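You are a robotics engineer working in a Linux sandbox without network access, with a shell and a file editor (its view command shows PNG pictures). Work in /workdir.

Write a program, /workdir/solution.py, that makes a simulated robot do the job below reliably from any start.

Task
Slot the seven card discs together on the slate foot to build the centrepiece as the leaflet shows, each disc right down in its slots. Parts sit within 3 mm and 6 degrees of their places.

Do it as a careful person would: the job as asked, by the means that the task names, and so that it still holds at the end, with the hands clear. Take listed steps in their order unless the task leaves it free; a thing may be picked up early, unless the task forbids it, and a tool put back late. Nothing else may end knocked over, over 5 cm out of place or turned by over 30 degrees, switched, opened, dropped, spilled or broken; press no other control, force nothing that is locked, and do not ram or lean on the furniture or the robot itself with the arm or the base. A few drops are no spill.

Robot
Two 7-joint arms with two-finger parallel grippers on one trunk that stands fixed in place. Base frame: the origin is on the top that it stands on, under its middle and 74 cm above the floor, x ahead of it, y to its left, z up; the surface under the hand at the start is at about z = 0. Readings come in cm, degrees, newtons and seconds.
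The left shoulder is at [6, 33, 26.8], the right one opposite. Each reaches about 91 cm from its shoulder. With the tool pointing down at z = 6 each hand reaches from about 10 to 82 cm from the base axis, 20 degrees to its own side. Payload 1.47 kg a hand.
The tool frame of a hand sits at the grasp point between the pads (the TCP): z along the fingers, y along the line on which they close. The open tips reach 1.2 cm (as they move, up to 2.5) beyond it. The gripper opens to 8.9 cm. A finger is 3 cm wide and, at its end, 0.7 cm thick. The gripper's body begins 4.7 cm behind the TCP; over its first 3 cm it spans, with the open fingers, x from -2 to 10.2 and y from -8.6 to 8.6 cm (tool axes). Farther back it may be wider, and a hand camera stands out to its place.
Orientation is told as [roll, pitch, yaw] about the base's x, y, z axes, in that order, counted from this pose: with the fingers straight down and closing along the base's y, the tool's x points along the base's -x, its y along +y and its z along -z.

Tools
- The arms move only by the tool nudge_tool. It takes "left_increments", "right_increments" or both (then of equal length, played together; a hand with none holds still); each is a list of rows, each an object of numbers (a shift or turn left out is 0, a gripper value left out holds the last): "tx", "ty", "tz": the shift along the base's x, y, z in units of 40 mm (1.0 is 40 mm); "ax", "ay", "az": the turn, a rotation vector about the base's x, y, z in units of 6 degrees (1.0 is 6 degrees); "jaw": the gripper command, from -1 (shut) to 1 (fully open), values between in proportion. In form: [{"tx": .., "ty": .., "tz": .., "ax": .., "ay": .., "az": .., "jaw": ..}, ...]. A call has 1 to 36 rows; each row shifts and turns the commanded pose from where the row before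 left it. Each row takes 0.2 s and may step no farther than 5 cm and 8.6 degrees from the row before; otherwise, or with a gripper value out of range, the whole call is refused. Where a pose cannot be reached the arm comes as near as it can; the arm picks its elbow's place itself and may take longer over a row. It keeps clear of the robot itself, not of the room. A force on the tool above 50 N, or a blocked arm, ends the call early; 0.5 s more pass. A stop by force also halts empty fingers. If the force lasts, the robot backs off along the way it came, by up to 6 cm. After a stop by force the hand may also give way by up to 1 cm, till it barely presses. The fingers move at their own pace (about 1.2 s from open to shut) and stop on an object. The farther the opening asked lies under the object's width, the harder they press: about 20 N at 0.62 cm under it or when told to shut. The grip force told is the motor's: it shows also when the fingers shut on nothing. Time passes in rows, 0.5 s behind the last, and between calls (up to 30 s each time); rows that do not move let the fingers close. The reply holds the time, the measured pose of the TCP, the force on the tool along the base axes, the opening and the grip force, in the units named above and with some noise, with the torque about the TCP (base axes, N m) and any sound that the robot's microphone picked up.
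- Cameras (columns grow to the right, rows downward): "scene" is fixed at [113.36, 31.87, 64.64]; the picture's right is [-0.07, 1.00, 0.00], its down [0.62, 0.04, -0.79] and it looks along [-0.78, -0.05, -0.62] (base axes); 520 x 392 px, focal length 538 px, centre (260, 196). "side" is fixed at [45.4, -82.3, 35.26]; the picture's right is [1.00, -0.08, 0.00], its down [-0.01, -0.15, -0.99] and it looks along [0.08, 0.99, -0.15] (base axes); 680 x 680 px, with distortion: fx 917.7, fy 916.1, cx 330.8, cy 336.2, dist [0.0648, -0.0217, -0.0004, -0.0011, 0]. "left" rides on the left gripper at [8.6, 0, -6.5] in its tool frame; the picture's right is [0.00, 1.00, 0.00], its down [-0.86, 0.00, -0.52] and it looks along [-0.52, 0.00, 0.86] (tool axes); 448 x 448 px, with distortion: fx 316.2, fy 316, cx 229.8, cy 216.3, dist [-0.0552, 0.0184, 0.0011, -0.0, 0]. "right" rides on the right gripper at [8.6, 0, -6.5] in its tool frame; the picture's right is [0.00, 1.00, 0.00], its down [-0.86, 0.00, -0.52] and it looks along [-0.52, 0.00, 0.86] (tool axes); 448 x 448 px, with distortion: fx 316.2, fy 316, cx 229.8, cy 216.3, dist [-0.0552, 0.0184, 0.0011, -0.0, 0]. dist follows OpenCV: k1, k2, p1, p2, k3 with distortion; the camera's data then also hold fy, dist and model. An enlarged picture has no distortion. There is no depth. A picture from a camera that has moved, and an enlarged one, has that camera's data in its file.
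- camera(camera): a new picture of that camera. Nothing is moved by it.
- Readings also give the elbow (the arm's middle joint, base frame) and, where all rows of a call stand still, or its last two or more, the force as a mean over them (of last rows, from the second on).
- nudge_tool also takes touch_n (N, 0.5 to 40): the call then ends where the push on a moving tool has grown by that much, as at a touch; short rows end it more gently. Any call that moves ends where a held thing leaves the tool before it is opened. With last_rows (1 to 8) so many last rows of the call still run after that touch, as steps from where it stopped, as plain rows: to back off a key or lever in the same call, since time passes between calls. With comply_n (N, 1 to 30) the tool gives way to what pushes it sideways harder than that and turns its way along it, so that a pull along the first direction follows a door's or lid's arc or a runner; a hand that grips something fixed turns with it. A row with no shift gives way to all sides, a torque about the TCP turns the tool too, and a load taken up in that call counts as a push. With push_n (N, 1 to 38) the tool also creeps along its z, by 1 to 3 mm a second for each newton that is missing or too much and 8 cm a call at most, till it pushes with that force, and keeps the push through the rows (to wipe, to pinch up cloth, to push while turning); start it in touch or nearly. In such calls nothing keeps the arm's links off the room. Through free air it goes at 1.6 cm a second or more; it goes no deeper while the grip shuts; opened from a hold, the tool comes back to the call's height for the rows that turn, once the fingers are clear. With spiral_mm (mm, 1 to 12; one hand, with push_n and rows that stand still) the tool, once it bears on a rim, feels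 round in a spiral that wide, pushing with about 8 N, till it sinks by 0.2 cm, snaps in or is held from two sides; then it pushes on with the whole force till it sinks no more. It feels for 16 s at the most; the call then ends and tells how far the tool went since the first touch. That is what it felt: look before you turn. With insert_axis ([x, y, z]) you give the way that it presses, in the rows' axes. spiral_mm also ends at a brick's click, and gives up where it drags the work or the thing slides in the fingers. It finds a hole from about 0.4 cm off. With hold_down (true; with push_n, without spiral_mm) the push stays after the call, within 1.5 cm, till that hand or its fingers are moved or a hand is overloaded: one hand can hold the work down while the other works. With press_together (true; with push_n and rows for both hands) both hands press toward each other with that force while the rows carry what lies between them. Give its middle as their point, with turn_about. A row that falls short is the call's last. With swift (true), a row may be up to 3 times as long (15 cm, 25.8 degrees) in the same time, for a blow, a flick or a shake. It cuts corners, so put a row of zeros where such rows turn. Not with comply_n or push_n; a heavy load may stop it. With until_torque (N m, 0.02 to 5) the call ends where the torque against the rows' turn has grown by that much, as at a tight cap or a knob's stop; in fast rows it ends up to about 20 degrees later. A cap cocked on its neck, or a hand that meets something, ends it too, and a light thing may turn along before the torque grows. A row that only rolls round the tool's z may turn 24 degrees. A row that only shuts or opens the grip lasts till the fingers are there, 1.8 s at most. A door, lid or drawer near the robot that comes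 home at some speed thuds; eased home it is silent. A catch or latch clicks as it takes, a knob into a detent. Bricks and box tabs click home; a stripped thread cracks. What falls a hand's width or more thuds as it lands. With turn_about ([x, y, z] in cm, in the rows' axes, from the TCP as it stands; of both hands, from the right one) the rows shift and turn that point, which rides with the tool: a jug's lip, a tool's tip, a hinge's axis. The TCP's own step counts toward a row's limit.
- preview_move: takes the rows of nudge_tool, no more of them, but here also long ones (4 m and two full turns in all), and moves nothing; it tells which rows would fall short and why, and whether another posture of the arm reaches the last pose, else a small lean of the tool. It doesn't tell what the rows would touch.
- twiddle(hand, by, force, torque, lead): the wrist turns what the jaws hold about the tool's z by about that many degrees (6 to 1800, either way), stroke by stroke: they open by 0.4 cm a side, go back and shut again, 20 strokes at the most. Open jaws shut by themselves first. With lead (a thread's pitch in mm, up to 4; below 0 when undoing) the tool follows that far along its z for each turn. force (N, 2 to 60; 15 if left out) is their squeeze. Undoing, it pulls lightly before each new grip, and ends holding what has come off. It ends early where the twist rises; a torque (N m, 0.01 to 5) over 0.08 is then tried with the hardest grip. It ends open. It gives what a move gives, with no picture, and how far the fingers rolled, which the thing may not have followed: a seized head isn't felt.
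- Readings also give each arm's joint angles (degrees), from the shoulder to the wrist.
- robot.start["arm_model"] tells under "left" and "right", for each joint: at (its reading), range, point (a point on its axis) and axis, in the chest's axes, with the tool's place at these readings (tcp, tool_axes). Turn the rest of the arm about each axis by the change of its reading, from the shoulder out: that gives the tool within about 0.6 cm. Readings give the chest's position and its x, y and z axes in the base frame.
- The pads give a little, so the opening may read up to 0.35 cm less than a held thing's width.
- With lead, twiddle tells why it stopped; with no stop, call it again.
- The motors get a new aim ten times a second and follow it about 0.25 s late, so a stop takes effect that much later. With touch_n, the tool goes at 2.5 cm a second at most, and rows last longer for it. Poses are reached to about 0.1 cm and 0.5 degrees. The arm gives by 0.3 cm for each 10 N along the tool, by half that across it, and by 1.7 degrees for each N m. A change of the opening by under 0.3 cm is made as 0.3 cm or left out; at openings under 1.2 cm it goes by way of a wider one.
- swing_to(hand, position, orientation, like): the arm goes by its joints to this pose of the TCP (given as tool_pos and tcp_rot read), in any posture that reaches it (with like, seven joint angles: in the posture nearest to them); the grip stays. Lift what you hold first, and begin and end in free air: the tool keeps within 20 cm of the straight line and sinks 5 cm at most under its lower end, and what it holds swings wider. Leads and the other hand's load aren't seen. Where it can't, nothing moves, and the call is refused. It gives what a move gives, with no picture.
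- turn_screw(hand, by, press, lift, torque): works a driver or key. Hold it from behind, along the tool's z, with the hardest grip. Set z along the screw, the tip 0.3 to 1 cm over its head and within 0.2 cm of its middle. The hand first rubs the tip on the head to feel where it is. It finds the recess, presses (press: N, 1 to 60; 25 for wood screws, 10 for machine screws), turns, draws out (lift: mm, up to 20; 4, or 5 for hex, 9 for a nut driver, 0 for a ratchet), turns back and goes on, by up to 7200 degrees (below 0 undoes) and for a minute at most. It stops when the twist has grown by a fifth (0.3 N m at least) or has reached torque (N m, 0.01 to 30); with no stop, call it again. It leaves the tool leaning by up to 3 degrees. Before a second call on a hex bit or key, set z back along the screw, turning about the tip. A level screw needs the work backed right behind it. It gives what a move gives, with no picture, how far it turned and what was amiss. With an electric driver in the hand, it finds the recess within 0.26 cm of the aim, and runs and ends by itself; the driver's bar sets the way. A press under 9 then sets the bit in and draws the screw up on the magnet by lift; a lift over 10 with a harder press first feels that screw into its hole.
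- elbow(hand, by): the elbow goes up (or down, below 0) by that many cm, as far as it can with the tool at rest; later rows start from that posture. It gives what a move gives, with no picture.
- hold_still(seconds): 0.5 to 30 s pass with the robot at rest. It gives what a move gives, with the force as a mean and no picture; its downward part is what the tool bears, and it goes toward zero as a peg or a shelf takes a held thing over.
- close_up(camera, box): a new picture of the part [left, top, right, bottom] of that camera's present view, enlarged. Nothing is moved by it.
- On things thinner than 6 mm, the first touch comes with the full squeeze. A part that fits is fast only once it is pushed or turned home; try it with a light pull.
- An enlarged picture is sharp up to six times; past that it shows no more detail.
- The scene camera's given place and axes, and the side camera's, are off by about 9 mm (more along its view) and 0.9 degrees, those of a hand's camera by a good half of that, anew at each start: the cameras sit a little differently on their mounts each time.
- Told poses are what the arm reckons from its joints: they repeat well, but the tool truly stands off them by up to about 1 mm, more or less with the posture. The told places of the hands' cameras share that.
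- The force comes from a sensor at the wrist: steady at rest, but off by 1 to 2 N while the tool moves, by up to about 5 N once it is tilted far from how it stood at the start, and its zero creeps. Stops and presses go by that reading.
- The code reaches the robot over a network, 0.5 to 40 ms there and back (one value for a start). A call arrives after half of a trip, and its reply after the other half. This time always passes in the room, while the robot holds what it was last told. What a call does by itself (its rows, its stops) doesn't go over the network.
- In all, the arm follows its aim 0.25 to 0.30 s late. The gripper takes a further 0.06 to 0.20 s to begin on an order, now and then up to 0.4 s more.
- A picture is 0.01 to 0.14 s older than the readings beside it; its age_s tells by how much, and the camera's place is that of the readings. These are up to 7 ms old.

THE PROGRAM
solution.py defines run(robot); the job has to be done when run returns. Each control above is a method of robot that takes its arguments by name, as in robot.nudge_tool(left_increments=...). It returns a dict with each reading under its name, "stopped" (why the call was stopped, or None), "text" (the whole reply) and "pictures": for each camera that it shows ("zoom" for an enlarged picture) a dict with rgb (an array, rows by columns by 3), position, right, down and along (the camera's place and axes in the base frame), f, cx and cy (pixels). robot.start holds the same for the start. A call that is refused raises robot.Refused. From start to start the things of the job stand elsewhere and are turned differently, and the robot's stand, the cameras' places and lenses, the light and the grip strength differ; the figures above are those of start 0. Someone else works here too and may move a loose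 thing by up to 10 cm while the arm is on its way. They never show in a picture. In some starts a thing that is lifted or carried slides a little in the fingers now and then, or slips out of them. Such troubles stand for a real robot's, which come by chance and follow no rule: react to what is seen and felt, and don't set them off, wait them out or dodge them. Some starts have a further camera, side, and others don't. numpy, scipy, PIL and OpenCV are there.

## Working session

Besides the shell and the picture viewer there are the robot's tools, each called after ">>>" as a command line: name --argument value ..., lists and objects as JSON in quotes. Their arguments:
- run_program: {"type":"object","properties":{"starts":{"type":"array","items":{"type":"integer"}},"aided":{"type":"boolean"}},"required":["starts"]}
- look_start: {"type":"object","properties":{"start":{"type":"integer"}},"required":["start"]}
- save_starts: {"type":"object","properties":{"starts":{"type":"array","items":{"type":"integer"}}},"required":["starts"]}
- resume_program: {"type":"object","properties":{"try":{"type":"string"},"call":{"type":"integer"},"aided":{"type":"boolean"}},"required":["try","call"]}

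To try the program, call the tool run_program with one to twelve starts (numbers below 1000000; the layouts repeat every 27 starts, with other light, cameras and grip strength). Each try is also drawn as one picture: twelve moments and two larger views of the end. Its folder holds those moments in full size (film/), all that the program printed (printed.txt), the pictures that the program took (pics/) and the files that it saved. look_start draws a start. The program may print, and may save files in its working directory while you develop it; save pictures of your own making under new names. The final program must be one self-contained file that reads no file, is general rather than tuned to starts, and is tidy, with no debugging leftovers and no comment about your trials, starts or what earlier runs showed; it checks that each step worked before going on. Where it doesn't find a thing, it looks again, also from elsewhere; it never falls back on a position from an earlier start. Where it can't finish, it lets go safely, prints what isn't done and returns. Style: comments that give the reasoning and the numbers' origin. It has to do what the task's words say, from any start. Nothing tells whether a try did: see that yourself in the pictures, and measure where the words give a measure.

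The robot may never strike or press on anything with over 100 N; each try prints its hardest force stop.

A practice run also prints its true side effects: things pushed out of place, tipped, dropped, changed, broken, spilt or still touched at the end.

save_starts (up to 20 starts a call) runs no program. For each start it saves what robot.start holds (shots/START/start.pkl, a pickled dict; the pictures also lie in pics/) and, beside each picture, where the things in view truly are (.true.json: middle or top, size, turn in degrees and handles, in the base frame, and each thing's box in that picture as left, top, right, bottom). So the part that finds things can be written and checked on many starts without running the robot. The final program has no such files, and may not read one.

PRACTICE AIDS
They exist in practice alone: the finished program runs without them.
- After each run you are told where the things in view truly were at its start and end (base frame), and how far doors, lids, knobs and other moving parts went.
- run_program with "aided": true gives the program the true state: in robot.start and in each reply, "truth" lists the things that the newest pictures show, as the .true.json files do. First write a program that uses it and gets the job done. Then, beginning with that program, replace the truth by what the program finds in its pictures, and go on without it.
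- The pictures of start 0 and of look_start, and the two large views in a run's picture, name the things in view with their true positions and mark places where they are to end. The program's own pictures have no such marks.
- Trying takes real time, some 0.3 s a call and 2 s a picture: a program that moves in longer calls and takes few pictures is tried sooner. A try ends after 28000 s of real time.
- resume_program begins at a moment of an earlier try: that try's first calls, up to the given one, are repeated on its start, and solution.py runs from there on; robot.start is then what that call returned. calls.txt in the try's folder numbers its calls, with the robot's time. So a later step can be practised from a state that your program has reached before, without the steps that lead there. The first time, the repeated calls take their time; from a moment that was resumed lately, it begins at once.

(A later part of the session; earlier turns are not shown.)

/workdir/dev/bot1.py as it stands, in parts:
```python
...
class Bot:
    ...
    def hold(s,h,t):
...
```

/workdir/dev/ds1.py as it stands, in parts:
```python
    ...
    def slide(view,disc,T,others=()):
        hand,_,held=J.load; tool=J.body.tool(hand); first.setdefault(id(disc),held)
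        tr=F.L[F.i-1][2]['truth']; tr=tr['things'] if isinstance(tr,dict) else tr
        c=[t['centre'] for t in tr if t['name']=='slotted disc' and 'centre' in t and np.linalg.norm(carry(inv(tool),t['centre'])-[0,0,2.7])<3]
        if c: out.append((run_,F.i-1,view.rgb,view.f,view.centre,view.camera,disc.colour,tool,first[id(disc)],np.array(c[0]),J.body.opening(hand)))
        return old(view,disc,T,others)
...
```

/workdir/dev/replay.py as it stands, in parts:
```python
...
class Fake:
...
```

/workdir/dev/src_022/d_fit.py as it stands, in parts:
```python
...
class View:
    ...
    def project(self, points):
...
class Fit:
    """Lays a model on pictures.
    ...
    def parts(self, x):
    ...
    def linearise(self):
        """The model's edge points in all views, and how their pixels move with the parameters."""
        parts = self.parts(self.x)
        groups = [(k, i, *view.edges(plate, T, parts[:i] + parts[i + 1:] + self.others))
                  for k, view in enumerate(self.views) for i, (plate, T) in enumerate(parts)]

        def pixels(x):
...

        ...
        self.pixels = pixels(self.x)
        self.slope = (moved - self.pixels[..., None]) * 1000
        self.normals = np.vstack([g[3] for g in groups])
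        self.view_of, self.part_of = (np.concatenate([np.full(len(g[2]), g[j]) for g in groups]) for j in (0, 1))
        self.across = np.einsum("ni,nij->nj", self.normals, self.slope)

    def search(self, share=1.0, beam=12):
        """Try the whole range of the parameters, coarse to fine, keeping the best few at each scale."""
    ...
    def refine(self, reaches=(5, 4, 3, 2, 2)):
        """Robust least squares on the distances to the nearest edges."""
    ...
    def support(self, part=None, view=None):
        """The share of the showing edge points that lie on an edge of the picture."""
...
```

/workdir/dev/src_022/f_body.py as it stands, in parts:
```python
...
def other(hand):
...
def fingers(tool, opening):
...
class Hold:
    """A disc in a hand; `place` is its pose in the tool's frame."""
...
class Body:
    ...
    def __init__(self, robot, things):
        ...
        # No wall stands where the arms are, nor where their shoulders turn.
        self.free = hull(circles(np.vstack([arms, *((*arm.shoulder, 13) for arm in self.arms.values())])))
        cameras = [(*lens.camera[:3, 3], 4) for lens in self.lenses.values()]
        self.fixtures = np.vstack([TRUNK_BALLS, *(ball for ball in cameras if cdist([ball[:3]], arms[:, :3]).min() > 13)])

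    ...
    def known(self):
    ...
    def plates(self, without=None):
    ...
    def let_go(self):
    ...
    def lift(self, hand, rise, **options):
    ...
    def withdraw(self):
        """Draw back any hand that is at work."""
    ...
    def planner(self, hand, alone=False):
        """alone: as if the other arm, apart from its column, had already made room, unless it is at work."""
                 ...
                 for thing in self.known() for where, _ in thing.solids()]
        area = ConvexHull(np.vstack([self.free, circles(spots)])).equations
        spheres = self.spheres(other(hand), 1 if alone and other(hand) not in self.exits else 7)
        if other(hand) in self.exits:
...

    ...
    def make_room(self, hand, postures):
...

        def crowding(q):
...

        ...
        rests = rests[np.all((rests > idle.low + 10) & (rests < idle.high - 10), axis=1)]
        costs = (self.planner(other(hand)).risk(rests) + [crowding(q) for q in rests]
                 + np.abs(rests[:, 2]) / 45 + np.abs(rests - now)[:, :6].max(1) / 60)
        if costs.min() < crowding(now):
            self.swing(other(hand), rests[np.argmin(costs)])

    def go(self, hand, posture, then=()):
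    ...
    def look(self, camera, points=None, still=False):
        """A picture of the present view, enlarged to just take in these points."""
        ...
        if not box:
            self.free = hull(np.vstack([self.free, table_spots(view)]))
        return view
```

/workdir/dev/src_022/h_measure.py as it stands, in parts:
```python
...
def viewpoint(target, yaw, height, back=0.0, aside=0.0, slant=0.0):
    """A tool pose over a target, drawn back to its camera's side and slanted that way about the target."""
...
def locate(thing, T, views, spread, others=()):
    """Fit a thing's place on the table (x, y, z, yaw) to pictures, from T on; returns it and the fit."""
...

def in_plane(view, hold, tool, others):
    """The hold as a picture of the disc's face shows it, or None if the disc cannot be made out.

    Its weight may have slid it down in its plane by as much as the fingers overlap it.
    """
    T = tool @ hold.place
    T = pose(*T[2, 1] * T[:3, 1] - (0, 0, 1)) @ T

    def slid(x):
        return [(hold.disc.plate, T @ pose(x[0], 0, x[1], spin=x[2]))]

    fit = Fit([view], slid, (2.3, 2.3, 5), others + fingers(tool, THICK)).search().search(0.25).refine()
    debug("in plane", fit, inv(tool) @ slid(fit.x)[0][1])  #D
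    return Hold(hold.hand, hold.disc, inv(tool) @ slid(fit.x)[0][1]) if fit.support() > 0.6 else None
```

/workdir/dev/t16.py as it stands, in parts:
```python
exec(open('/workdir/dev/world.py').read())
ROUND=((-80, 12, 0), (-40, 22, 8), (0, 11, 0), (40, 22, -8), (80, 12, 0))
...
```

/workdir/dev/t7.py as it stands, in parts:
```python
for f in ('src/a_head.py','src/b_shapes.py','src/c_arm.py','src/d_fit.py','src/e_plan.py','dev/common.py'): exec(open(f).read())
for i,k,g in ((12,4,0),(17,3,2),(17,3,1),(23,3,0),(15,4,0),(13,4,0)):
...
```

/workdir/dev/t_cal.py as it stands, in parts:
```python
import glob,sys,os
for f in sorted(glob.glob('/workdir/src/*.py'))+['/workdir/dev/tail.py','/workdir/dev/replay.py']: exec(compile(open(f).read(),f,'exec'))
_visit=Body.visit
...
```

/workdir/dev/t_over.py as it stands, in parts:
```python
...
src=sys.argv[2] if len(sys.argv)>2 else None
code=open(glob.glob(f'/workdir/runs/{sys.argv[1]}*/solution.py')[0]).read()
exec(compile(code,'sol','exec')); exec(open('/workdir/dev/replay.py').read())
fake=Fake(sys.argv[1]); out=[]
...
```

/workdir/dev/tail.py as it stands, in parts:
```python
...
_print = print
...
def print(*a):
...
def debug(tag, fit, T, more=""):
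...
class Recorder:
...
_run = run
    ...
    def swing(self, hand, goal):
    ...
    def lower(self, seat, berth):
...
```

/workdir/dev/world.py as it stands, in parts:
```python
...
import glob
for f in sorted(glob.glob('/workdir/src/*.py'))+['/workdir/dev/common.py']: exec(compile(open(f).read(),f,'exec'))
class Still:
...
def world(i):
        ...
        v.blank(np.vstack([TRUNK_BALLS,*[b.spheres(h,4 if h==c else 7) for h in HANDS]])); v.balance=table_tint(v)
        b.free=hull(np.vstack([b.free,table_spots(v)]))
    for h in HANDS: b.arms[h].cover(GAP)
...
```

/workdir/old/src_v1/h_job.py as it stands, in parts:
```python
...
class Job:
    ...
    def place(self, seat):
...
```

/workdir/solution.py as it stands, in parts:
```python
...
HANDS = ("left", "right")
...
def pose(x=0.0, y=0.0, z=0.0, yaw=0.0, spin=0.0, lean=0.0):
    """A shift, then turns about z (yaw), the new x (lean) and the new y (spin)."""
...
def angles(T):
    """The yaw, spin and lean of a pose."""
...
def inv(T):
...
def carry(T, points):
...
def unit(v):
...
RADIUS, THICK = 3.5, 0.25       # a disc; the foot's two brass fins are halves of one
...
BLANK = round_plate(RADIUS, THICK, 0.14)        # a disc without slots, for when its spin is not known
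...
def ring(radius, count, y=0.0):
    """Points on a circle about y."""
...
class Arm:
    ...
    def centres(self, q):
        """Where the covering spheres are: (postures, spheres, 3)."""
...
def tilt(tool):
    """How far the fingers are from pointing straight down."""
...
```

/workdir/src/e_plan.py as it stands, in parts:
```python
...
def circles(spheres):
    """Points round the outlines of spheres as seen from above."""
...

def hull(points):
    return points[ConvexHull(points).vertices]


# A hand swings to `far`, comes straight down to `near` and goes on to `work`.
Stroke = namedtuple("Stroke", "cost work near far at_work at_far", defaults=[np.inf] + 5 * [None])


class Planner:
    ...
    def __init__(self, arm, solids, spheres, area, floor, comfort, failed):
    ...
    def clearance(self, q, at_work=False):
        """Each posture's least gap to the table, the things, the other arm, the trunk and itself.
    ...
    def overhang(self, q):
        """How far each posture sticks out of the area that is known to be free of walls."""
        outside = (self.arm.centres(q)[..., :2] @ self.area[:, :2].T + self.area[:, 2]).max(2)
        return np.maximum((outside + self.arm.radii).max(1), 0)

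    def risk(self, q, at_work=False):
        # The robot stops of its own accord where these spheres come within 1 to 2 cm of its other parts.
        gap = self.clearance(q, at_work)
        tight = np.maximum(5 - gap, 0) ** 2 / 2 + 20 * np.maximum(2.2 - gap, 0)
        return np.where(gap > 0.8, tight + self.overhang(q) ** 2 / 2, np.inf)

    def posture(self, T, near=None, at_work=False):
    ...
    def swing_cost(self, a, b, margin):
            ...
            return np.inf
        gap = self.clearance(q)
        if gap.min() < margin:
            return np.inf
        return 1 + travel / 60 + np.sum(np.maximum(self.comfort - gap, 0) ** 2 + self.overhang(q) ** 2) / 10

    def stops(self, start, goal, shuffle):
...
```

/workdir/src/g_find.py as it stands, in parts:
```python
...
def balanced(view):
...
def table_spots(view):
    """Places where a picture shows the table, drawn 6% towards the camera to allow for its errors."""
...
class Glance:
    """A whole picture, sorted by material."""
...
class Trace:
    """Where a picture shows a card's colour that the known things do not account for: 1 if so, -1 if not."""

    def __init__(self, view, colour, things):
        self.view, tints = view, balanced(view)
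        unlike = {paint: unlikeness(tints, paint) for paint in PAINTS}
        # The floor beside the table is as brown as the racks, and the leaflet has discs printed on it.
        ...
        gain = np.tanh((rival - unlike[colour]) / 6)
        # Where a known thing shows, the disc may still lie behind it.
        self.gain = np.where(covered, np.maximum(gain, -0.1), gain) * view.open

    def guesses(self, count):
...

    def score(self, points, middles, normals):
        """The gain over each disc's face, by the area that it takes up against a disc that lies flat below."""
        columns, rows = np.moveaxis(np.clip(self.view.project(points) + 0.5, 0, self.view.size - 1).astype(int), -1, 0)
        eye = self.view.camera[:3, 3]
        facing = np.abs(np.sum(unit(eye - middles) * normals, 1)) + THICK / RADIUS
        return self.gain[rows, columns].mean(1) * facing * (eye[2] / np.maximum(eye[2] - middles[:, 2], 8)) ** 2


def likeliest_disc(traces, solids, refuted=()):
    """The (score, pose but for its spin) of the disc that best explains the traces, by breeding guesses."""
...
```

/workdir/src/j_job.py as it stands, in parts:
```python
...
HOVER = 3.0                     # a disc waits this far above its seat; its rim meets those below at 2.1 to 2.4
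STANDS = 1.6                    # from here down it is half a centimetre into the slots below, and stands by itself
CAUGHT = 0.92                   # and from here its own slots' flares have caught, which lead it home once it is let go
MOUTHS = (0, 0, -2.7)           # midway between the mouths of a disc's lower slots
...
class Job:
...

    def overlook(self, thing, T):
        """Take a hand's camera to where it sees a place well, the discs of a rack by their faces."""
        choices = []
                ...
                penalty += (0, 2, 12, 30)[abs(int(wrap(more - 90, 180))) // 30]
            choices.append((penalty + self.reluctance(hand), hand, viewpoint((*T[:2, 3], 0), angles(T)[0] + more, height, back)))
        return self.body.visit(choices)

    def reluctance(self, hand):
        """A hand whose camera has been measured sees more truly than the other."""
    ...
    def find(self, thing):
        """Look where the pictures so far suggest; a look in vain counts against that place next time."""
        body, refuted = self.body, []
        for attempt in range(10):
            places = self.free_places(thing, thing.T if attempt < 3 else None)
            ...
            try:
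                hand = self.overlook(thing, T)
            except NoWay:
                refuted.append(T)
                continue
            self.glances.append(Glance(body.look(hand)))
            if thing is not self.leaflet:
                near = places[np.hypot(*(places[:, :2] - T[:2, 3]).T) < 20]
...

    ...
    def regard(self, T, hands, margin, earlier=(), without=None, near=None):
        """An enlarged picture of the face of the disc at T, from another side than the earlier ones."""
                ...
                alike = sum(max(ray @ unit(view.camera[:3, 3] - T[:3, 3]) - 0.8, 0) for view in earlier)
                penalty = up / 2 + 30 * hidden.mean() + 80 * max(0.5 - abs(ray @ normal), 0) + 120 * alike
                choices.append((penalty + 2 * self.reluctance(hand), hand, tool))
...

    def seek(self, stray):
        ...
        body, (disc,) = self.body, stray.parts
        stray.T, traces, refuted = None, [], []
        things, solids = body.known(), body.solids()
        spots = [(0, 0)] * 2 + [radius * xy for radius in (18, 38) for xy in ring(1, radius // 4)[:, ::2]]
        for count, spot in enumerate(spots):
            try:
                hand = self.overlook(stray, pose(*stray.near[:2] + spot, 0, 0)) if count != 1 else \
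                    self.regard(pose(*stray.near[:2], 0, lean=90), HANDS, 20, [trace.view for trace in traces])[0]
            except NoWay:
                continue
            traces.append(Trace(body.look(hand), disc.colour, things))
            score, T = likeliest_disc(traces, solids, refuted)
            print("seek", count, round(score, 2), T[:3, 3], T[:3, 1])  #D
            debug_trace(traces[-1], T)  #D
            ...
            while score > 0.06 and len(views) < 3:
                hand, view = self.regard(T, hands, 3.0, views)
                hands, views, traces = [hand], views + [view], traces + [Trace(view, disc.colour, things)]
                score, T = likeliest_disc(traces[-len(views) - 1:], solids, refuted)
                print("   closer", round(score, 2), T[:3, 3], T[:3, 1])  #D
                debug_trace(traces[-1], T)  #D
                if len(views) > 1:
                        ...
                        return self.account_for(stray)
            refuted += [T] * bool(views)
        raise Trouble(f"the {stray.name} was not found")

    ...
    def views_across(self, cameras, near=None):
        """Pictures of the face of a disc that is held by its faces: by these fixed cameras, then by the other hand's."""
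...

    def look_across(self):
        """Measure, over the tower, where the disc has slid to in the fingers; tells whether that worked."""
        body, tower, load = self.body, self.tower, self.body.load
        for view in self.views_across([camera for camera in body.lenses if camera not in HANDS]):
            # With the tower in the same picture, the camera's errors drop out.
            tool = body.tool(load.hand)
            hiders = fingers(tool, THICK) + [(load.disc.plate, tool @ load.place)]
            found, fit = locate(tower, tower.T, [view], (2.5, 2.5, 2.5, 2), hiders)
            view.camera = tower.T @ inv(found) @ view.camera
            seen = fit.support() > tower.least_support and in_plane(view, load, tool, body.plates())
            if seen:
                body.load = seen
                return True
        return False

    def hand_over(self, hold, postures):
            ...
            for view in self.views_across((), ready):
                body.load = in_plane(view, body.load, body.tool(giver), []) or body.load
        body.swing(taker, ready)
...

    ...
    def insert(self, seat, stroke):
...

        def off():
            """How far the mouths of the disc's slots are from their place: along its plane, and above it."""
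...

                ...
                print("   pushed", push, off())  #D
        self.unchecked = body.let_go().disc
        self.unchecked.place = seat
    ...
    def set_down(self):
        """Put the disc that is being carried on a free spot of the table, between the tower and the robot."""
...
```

View /workdir/view/m.jpg

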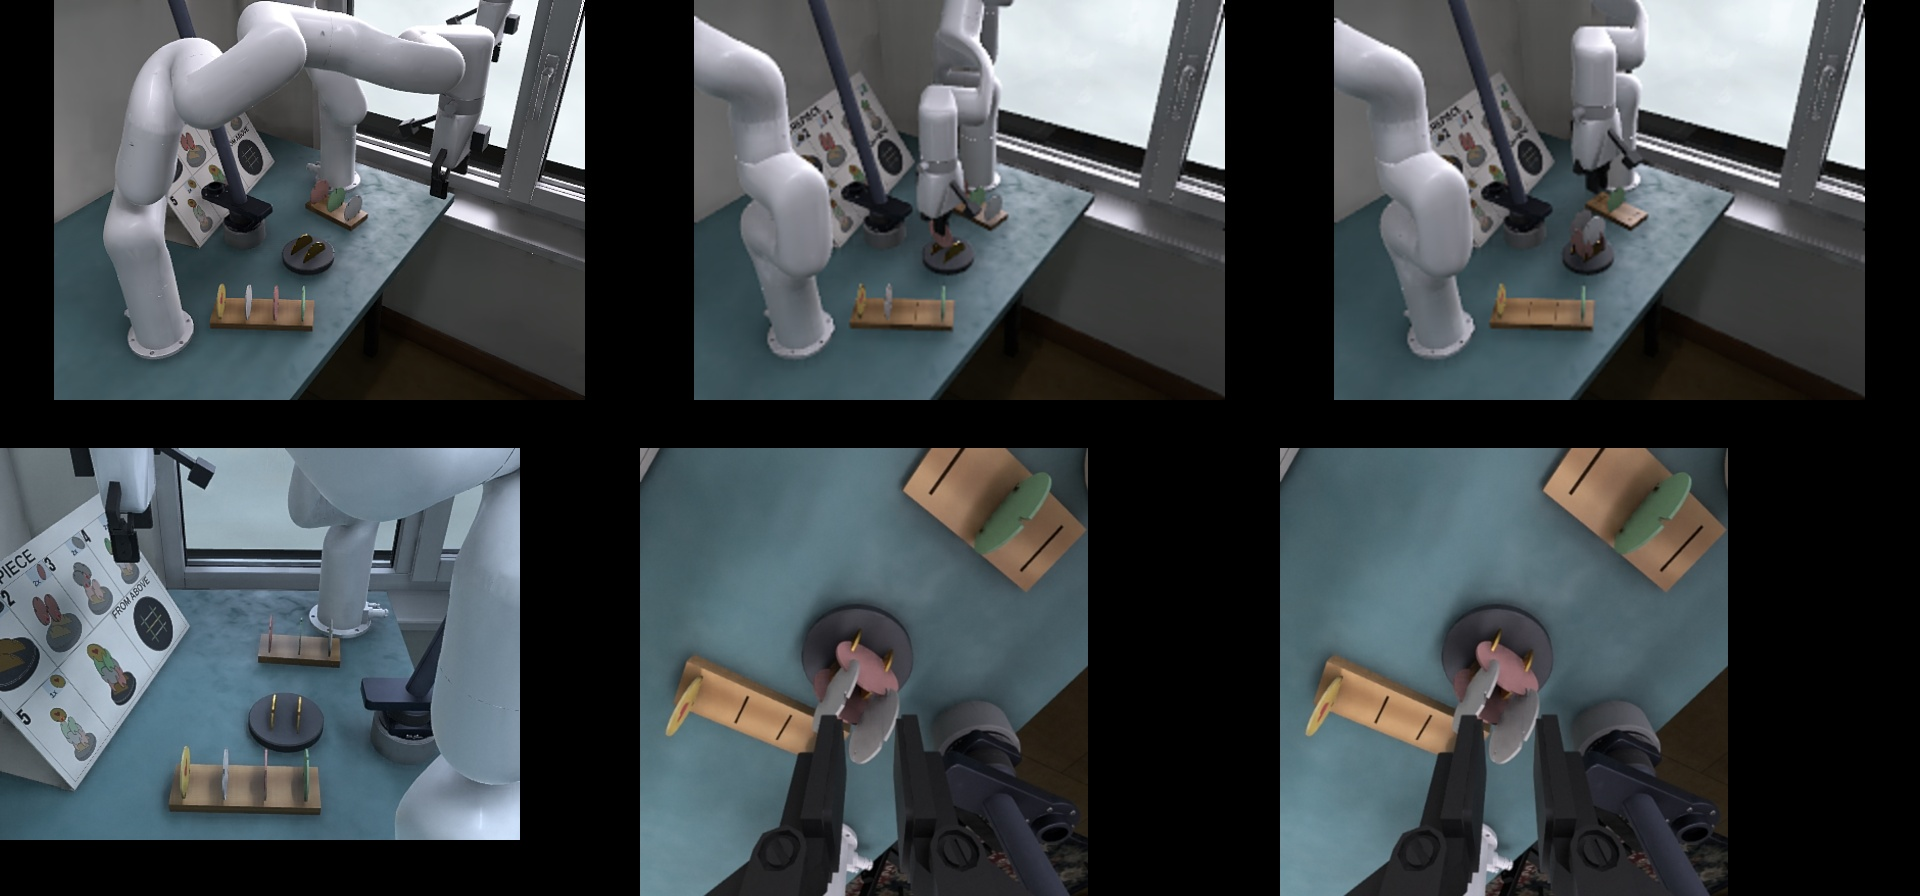

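```bash
cd /workdir && python3 - <<'EOF'
def sub(f,a,b):
    s=open(f).read(); assert s.count(a)==1,(f,a,s.count(a)); open(f,'w').write(s.replace(a,b))
J,E,F,G,H='src/j_job.py','src/e_plan.py','src/f_body.py','src/g_find.py','src/h_measure.py'
# ---- walls
sub(E,'''def hull(points):
    return points[ConvexHull(points).vertices]
''','''def hull(points):
    return points[ConvexHull(points).vertices]


def outside(points, area):
    """How far points lie, as seen from above, beyond the sides of a convex area."""
    return (points[..., :2] @ area.equations[:, :2].T + area.equations[:, 2]).max(-1)
''')
sub(E,'''        outside = (self.arm.centres(q)[..., :2] @ self.area[:, :2].T + self.area[:, 2]).max(2)
        return np.maximum((outside + self.arm.radii).max(1), 0)
''','''        return np.maximum((outside(self.arm.centres(q), self.area) + self.arm.radii).max(1), 0)
''')
sub(E,'''        gap = self.clearance(q, at_work)
        tight = np.maximum(5 - gap, 0) ** 2 / 2 + 20 * np.maximum(2.2 - gap, 0)
        return np.where(gap > 0.8, tight + self.overhang(q) ** 2 / 2, np.inf)
''','''        gap, overhang = self.clearance(q, at_work), self.overhang(q)
        tight = np.maximum(5 - gap, 0) ** 2 / 2 + 20 * np.maximum(2.2 - gap, 0)
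        return np.where((gap > 0.8) & (overhang < OVERHANG), tight + overhang ** 2 / 2, np.inf)
''')
sub(E,'''        gap = self.clearance(q)
        if gap.min() < margin:
            return np.inf
        return 1 + travel / 60 + np.sum(np.maximum(self.comfort - gap, 0) ** 2 + self.overhang(q) ** 2) / 10
''','''        gap, overhang = self.clearance(q), self.overhang(q)
        if gap.min() < margin or overhang.max() > max(OVERHANG, overhang[0]) + 1:
            return np.inf
        return 1 + travel / 60 + np.sum(np.maximum(self.comfort - gap, 0) ** 2 + overhang ** 2) / 10
''')
sub(E,'''# A hand swings to `far`''','''OVERHANG = 4.5      # the table is reckoned about this much smaller than it is, so no wall can be nearer to it
# A hand swings to `far`''')
sub(F,"circles(spots)])).equations\n","circles(spots)]))\n")
sub(F,'''        costs = (self.planner(other(hand)).risk(rests) + [crowding(q) for q in rests]
                 + np.abs(rests[:, 2]) / 45 + np.abs(rests - now)[:, :6].max(1) / 60)
        if costs.min() < crowding(now):
            self.swing(other(hand), rests[np.argmin(costs)])
''','''        planner = self.planner(other(hand))
        costs = planner.risk(rests) + [crowding(q) + planner.overhang(np.linspace(now, q, 7)).max() for q in rests]
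        costs += np.abs(rests[:, 2]) / 45 + np.abs(rests - now)[:, :6].max(1) / 60
        for best in np.argsort(costs)[:4]:
            if costs[best] < crowding(now):
                with contextlib.suppress(NoWay):
                    return self.swing(other(hand), rests[best])
''')
sub(F,'''        self.free = hull(circles(np.vstack([arms, *((*arm.shoulder, 13) for arm in self.arms.values())])))
''','''        self.free = hull(circles(np.vstack([arms, *((*arm.shoulder, 13) for arm in self.arms.values())])))
        self.table = circles([(*arm.shoulder, 5) for arm in self.arms.values()])       # points that span what is known of it
''')
sub(F,'''            self.free = hull(np.vstack([self.free, table_spots(view)]))
''','''            self.table = hull(np.vstack([self.table, table_spots(view)]))
''')
sub(F,"np.vstack([self.free, circles(spots)])","np.vstack([self.free, self.table, circles(spots)])")
sub('dev/world.py',"b.free=hull(np.vstack([b.free,table_spots(v)]))","b.table=hull(np.vstack([b.table,table_spots(v)]))")
# ---- the search for a loose disc
sub(G,'''    def __init__(self, view, colour, things):
        self.view, tints = view, balanced(view)
''','''    def __init__(self, view, colour, things, table):
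        self.view, tints = view, balanced(view)
''')
sub(G,'''        # Where a known thing shows, the disc may still lie behind it.
        self.gain = np.where(covered, np.maximum(gain, -0.1), gain) * view.open
''','''        # Walls and window frames pass for grey card, so what shows beyond the table counts for nothing.
        rays, eye = view.rays(np.argwhere(np.ones(gain.shape))[:, ::-1]), view.camera[:3, 3]
        beyond = outside(eye - rays * eye[2] / np.minimum(rays[:, 2:], -0.01), ConvexHull(table)).reshape(gain.shape) > OVERHANG
        # Where a known thing shows, the disc may still lie behind it.
        self.gain = np.where(covered, np.maximum(gain, -0.1), gain) * view.open * ~beyond
''')
sub(G,'''    def score(self, points, middles, normals):
        """The gain over each disc's face, by the area that it takes up against a disc that lies flat below."""
        columns, rows = np.moveaxis(np.clip(self.view.project(points) + 0.5, 0, self.view.size - 1).astype(int), -1, 0)
        eye = self.view.camera[:3, 3]
        facing = np.abs(np.sum(unit(eye - middles) * normals, 1)) + THICK / RADIUS
        return self.gain[rows, columns].mean(1) * facing * (eye[2] / np.maximum(eye[2] - middles[:, 2], 8)) ** 2
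''','''    def mean(self, points):
        columns, rows = np.moveaxis(np.clip(self.view.project(points) + 0.5, 0, self.view.size - 1).astype(int), -1, 0)
        return self.gain[rows, columns].mean(1)

    def score(self, faces, middles, normals):
        """The gain over each disc's face, by the area that it takes up against a disc that lies flat below."""
        eye = self.view.camera[:3, 3]
        facing = np.abs(np.sum(unit(eye - middles) * normals, 1)) + THICK / RADIUS
        # A patch that goes on all round the disc is too large to be it.
        halo = self.mean(middles[:, None] + ring(RADIUS + 1, 12)[:, ::2] @ self.view.camera[:3, :2].T)
        return (self.mean(faces) - np.maximum(halo, 0)) * facing * (eye[2] / np.maximum(eye[2] - middles[:, 2], 8)) ** 2
''')
s=open(J).read()
a=s.index('        stray.T, traces, refuted = None, [], []'); b=s.index('            score, T = likeliest_disc(traces, solids, refuted)')
s=s[:a]+'''        stray.T, traces, refuted = None, [], []
        things, solids = body.known(), body.solids()
        spots = [(0, 0)] * 2 + [xy for radius in (18, 38) for xy in ring(radius, radius // 4)[:, ::2]]
        for spot in spots:
            try:
                hand = self.overlook(stray, pose(*stray.near[:2] + spot), [trace.view for trace in traces])
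            except NoWay:
                continue
            traces.append(Trace(body.look(hand), disc.colour, things, body.table))
'''+s[b:]
s=s.replace('print("seek", count,','print("seek", spot,')
s=s.replace("Trace(view, disc.colour, things)]","Trace(view, disc.colour, things, body.table)]")
s=s.replace('''                hand, view = self.regard(T, hands, 3.0, views)
                hands, views''','''                try:
                    hand, view = self.regard(T, hands, 3.0, views)
                except NoWay:
                    break
                hands, views''')
s=s.replace("            refuted += [T] * bool(views)\n","            refuted += [T] if score > 0.06 or views else []\n")
open(J,'w').write(s)
sub(J,'''    def overlook(self, thing, T):
        """Take a hand's camera to where it sees a place well, the discs of a rack by their faces."""''',
'''    def overlook(self, thing, T, earlier):
        """Take a hand's camera to where it sees a place well, a rack's discs by their faces, but not as earlier views did."""''')
sub(J,'''            choices.append((penalty + self.reluctance(hand), hand, viewpoint((*T[:2, 3], 0), angles(T)[0] + more, height, back)))
''','''            tool = viewpoint((*T[:2, 3], 0), angles(T)[0] + more, height, back)
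            eye = carry(tool, self.body.mounts[hand][:3, 3])
            penalty += sum(max(20 - math.dist(eye, view.camera[:3, 3]), 0) for view in earlier)
            choices.append((penalty + self.reluctance(hand), hand, tool))
''')
sub(J,"        body, refuted = self.body, []\n","        body, refuted, earlier = self.body, [], []\n")
sub(J,"hand = self.overlook(thing, T)\n","hand = self.overlook(thing, T, earlier)\n")
sub(J,'''            self.glances.append(Glance(body.look(hand)))
''','''            earlier.append(body.look(hand))
            self.glances.append(Glance(earlier[-1]))
''')
# ---- a slid disc's spin
s=open(H).read()
a=s.index('def in_plane(')
s=s[:a]+'''def in_plane(view, hold, tool, others):
    """The hold as a picture of the disc's face shows it, or None; and whether its slots showed how it is spun.

    Its weight may have slid it down by as much as the fingers overlap it, and turned it a little.
    """
    T, others = tool @ hold.place, others + fingers(tool, THICK)
    T = pose(*T[2, 1] * T[:3, 1] - (0, 0, 1)) @ T
    fit = Fit([view], lambda x: [(BLANK, T @ pose(x[0], 0, x[1]))], (2.3, 2.3), others).search().search(0.25).refine()
    debug("in plane", fit, inv(tool) @ T @ pose(fit.x[0], 0, fit.x[1]))  #D
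    if fit.support() < 0.55:
        return None, False
    T, found = T @ pose(fit.x[0], 0, fit.x[1]), []
    for spin in range(-20, 21, 4):
        fit = Fit([view], lambda x, spin=spin: [(hold.disc.plate, T @ pose(x[0], 0, x[1], spin=spin + x[2]))], (0.05, 0.05, 2), others)
        fit.refine((4, 3, 2, 2))
        slots = np.hypot(*fit.points[:, ::2].T) < RADIUS - 0.08
        found.append((np.sum(fit.hits[slots]) / (np.sum(slots) + 6), fit.parts(fit.x)[0][1], fit))
    share, spun, fit = max(found, key=lambda entry: entry[0])
    debug("in plane slots", fit, inv(tool) @ spun, np.round([f[0] for f in found], 2))  #D
    return Hold(hold.hand, hold.disc, inv(tool) @ (spun if share > 0.55 else T)), share > 0.55
'''
open(H,'w').write(s)
sub('src/d_fit.py',"        self.normals = np.vstack([g[3] for g in groups])\n","        self.points, self.normals = (np.vstack([g[j] for g in groups]) for j in (2, 3))\n")
sub(J,'''    def look_across(self):
        """Measure, over the tower, where the disc has slid to in the fingers; tells whether that worked."""
        body, tower, load = self.body, self.tower, self.body.load
        for view in self.views_across([camera for camera in body.lenses if camera not in HANDS]):
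            # With the tower in the same picture, the camera's errors drop out.
            tool = body.tool(load.hand)
            hiders = fingers(tool, THICK) + [(load.disc.plate, tool @ load.place)]
            found, fit = locate(tower, tower.T, [view], (2.5, 2.5, 2.5, 2), hiders)
            view.camera = tower.T @ inv(found) @ view.camera
            seen = fit.support() > tower.least_support and in_plane(view, load, tool, body.plates())
            if seen:
                body.load = seen
                return True
        return False
''','''    def look_across(self, with_spin):
        """Measure, over the tower, where the disc has slid to in the fingers."""
        body, tower = self.body, self.tower
        for view in self.views_across([camera for camera in body.lenses if camera not in HANDS]):
            # With the tower in the same picture, the camera's errors drop out.
            tool = body.tool(body.load.hand)
            hiders = fingers(tool, THICK) + [(body.load.disc.plate, tool @ body.load.place)]
            found, fit = locate(tower, tower.T, [view], (2.5, 2.5, 2.5, 2), hiders)
            view.camera = tower.T @ inv(found) @ view.camera
            if fit.support() > tower.least_support:
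                seen, spun = in_plane(view, body.load, tool, body.plates())
                body.load = seen or body.load
                if spun or (seen and not with_spin):
                    return
''')
sub(J,"body.load = in_plane(view, body.load, body.tool(giver), []) or body.load","body.load = in_plane(view, body.load, body.tool(giver), [])[0] or body.load")
s=open(J).read()
a=s.index('        def off():'); b=s.index('        self.unchecked = body.let_go().disc')
s=s[:a]+'''        def height():
            """How far the disc is above its seat."""
            return carry(inv(berth) @ body.tool(hand) @ body.load.place, MOUTHS)[2] - MOUTHS[2]

        for tries_left in (3, 2, 1, 0):
            berth = self.lower(seat, berth)
            # If the hand stops short, the disc has slid down in the fingers or else sits beside its slots.
            if height() > CAUGHT:
                self.look_across(with_spin=False)
                print("   across", round(height(), 2))  #D
            if height() < (CAUGHT if tries_left else STANDS):
                break
            body.lift(hand, HOVER + 1 - height())
            self.look_across(with_spin=True)
        else:
            body.withdraw()
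            self.set_down()
        # A flare that bears on one side takes a firmer push; let go there, the disc could wedge askew.
        for push in (7, 10):
            if 0.25 < height() < CAUGHT:
                body.lift(hand, -height() - 0.2, step=0.3, touch_n=push)
                print("   pushed", push, round(height(), 2))  #D
'''+s[b:]
open(J,'w').write(s)
sub(J,"80 * max(0.5 - abs(ray @ normal), 0)","80 * max((0.7 if body.exits else 0.5) - abs(ray @ normal), 0)")
EOF
cat > dev/t_inplane.py <<'EOF'
"""replay old runs with their own code; at each in_plane, run the new one too"""
import glob,sys,os
new={}
for f in sorted(glob.glob('/workdir/src/*.py'))+['/workdir/dev/tail.py']: exec(compile(open(f).read(),f,'exec'),new)
new['VERBOSE']=True
code=open(glob.glob(f'/workdir/runs/{sys.argv[1]}*/solution.py')[0]).read()
exec(compile(code,'sol','exec')); exec(open('/workdir/dev/replay.py').read())
fake=Fake(sys.argv[1]); _in=in_plane
def in_plane(view,hold,tool,others):
    r=_in(view,hold,tool,others)
    tr=[t for t in fake.L[fake.i-1][2]['truth'] if t['name']=='slotted disc' and np.linalg.norm(t['centre']-(tool@hold.place)[:3,3])<2.6]
    _print('--- call',fake.i,hold.disc.colour,'was',round(hold.spin(),1),'old',r and round(r.spin(),1),'true',[(carry(inv(tool),t['centre']),t['tilt']) for t in tr], 'tool tilt',round(tilt(tool),1))
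    import copy; v=copy.copy(view)
    h,s=new['in_plane'](v,hold,tool,others); _print('   new',h and (h.place[:3,3],round(h.spin(),1)),s)
    return r
try: _run(fake)
except BaseException as e: _print(repr(e))
EOF
(python3 dev/t_inplane.py 025_start23 > view/a.txt) & (for r in 022_start13 022_start2 021_start7; do python3 dev/t_inplane.py $r; done > view/b.txt); wait; cat view/a.txt view/b.txt | grep -v "Setback\|DEV" | cut -c1-220
```

```text
--- call 92 pink was 179.8 old 177.1 true [(array([0.15, 0.01, 4.7 ]), 3)] tool tilt 0.2
[0] in plane [ 0.14 -0.    4.76] [ -0.  179.8   0. ] support [0.85] 179 
[1] in plane slots [0.14 0.   4.76] [ -0.  177.1   0. ] support [0.9] 256 [0.2  0.24 0.4  0.38 0.78 0.8  0.43 0.44 0.25 0.24 0.1 ]
   new (array([0.14, 0.  , 4.76]), 177.1) True
--- call 151 grey was -164.9 old -165.5 true [(array([0.44, 0.03, 3.62]), 8)] tool tilt 15.2
[2] in plane [ 0.38 -0.02  3.56] [-180.   164.9    0. ] support [0.85] 130 
[3] in plane slots [ 0.38 -0.02  3.55] [-180.   155.8    0. ] support [0.86] 207 [0.24 0.29 0.78 0.79 0.43 0.26 0.27 0.24 0.3  0.35 0.35]
   new (array([ 0.38, -0.02,  3.55]), -155.8) True
--- call 162 grey was -165.5 old -170.6 true [(array([0.46, 0.03, 3.61]), 9)] tool tilt 14.8
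[4] in plane [ 0.41 -0.07  3.63] [-180.   165.5    0. ] support [0.84] 125 
[5] in plane slots [ 0.41 -0.07  3.64] [-180.   156.1    0. ] support [0.81] 178 [0.41 0.38 0.58 0.57 0.43 0.36 0.34 0.35 0.52 0.38 0.12]
   new (array([ 0.41, -0.07,  3.64]), -156.1) True
--- call 170 grey was -170.6 old -169.5 true [(array([0.47, 0.03, 3.58]), 14)] tool tilt 9.4
[6] in plane [ 0.44 -0.01  3.63] [-180.   170.6    0. ] support [0.91] 122 
[7] in plane slots [ 0.44 -0.01  3.62] [-180.  156.    0.] support [0.86] 195 [0.23 0.66 0.7  0.38 0.35 0.29 0.18 0.4  0.4  0.36 0.33]
   new (array([ 0.44, -0.01,  3.62]), -156.0) True
DONE 659.0
--- call 124 pink was 179.9 old 179.9 true [(array([0.01, 0.07, 4.62]), 1)] tool tilt 0.1
[0] in plane [ 0.03 -0.07  4.52] [ -0.  179.9   0. ] support [0.94] 166 
[1] in plane slots [ 0.02 -0.07  4.52] [ -0.  179.9   0. ] support [0.95] 219 [0.25 0.23 0.52 0.54 0.49 0.81 0.77 0.47 0.27 0.26 0.03]
   new (array([ 0.02, -0.07,  4.52]), 179.9) True
DONE 460.6
Not done: these discs are not in their slots: pink, grey, grey, green, green, gold
--- call 66 pink was 179.8 old -179.9 true [(array([-0.04, -0.04,  2.72]), 0)] tool tilt 0.3
[0] in plane [-0.   -0.02  2.63] [ -0.  179.8   0. ] support [0.83] 140 
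[1] in plane slots [-0.   -0.02  2.64] [  -0.  -179.5    0. ] support [0.86] 198 [0.06 0.04 0.56 0.59 0.52 0.82 0.83 0.52 0.46 0.35 0.11]
   new (array([-0.  , -0.02,  2.64]), -179.5) True
--- call 184 grey was 179.8 old -176.0 true [(array([-0.18,  0.03,  4.41]), 4)] tool tilt 0.2
[2] in plane [ 1.24 -0.07  1.32] [ 180.  -179.8    0. ] support [0.5] 133 
   new None False
--- call 222 green was -180.0 old -179.5 true [(array([0.06, 0.03, 2.7 ]), 0)] tool tilt 0.0
[3] in plane [-0.13  0.03  2.68] [-180.  180.    0.] support [0.84] 129 
[4] in plane slots [-0.13  0.03  2.67] [-180.   179.6    0. ] support [0.82] 154 [0.3  0.35 0.48 0.41 0.64 0.67 0.29 0.11 0.13 0.04 0.11]
   new (array([-0.13,  0.03,  2.67]), -179.6) True
--- call 261 green was 179.9 old 179.7 true [(array([-0.1 , -0.  ,  3.21]), 0)] tool tilt 0.1
[5] in plane [-0.09 -0.    3.17] [ 180.  -179.9    0. ] support [0.84] 153 
[6] in plane slots [-0.09 -0.    3.17] [-180.   179.9    0. ] support [0.88] 173 [0.03 0.1  0.37 0.42 0.76 0.76 0.76 0.   0.5  0.59 0.58]
   new (array([-0.09, -0.  ,  3.17]), -179.9) True
DONE 477.2
```

```bash
cd /workdir && rm -f view/dbg_*; sed -i 's/^new\[.VERBOSE.\]=True/new["VERBOSE"]=True\nif os.environ.get("D2"): new["os"]=type("o",(),{"environ":{"DRAW":1}})/' dev/t_inplane.py && D2=1 python3 dev/t_inplane.py 021_start7 | tail -3; python3 dev/mont.py view/m.jpg 3 0.9 view/dbg_000.jpg view/dbg_002.jpg view/dbg_004.jpg
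```

```text
   new (array([-0.09, -0.  ,  3.17]), -179.9) True
Setback: a gold disc has slipped out of the fingers
DONE 477.2
```

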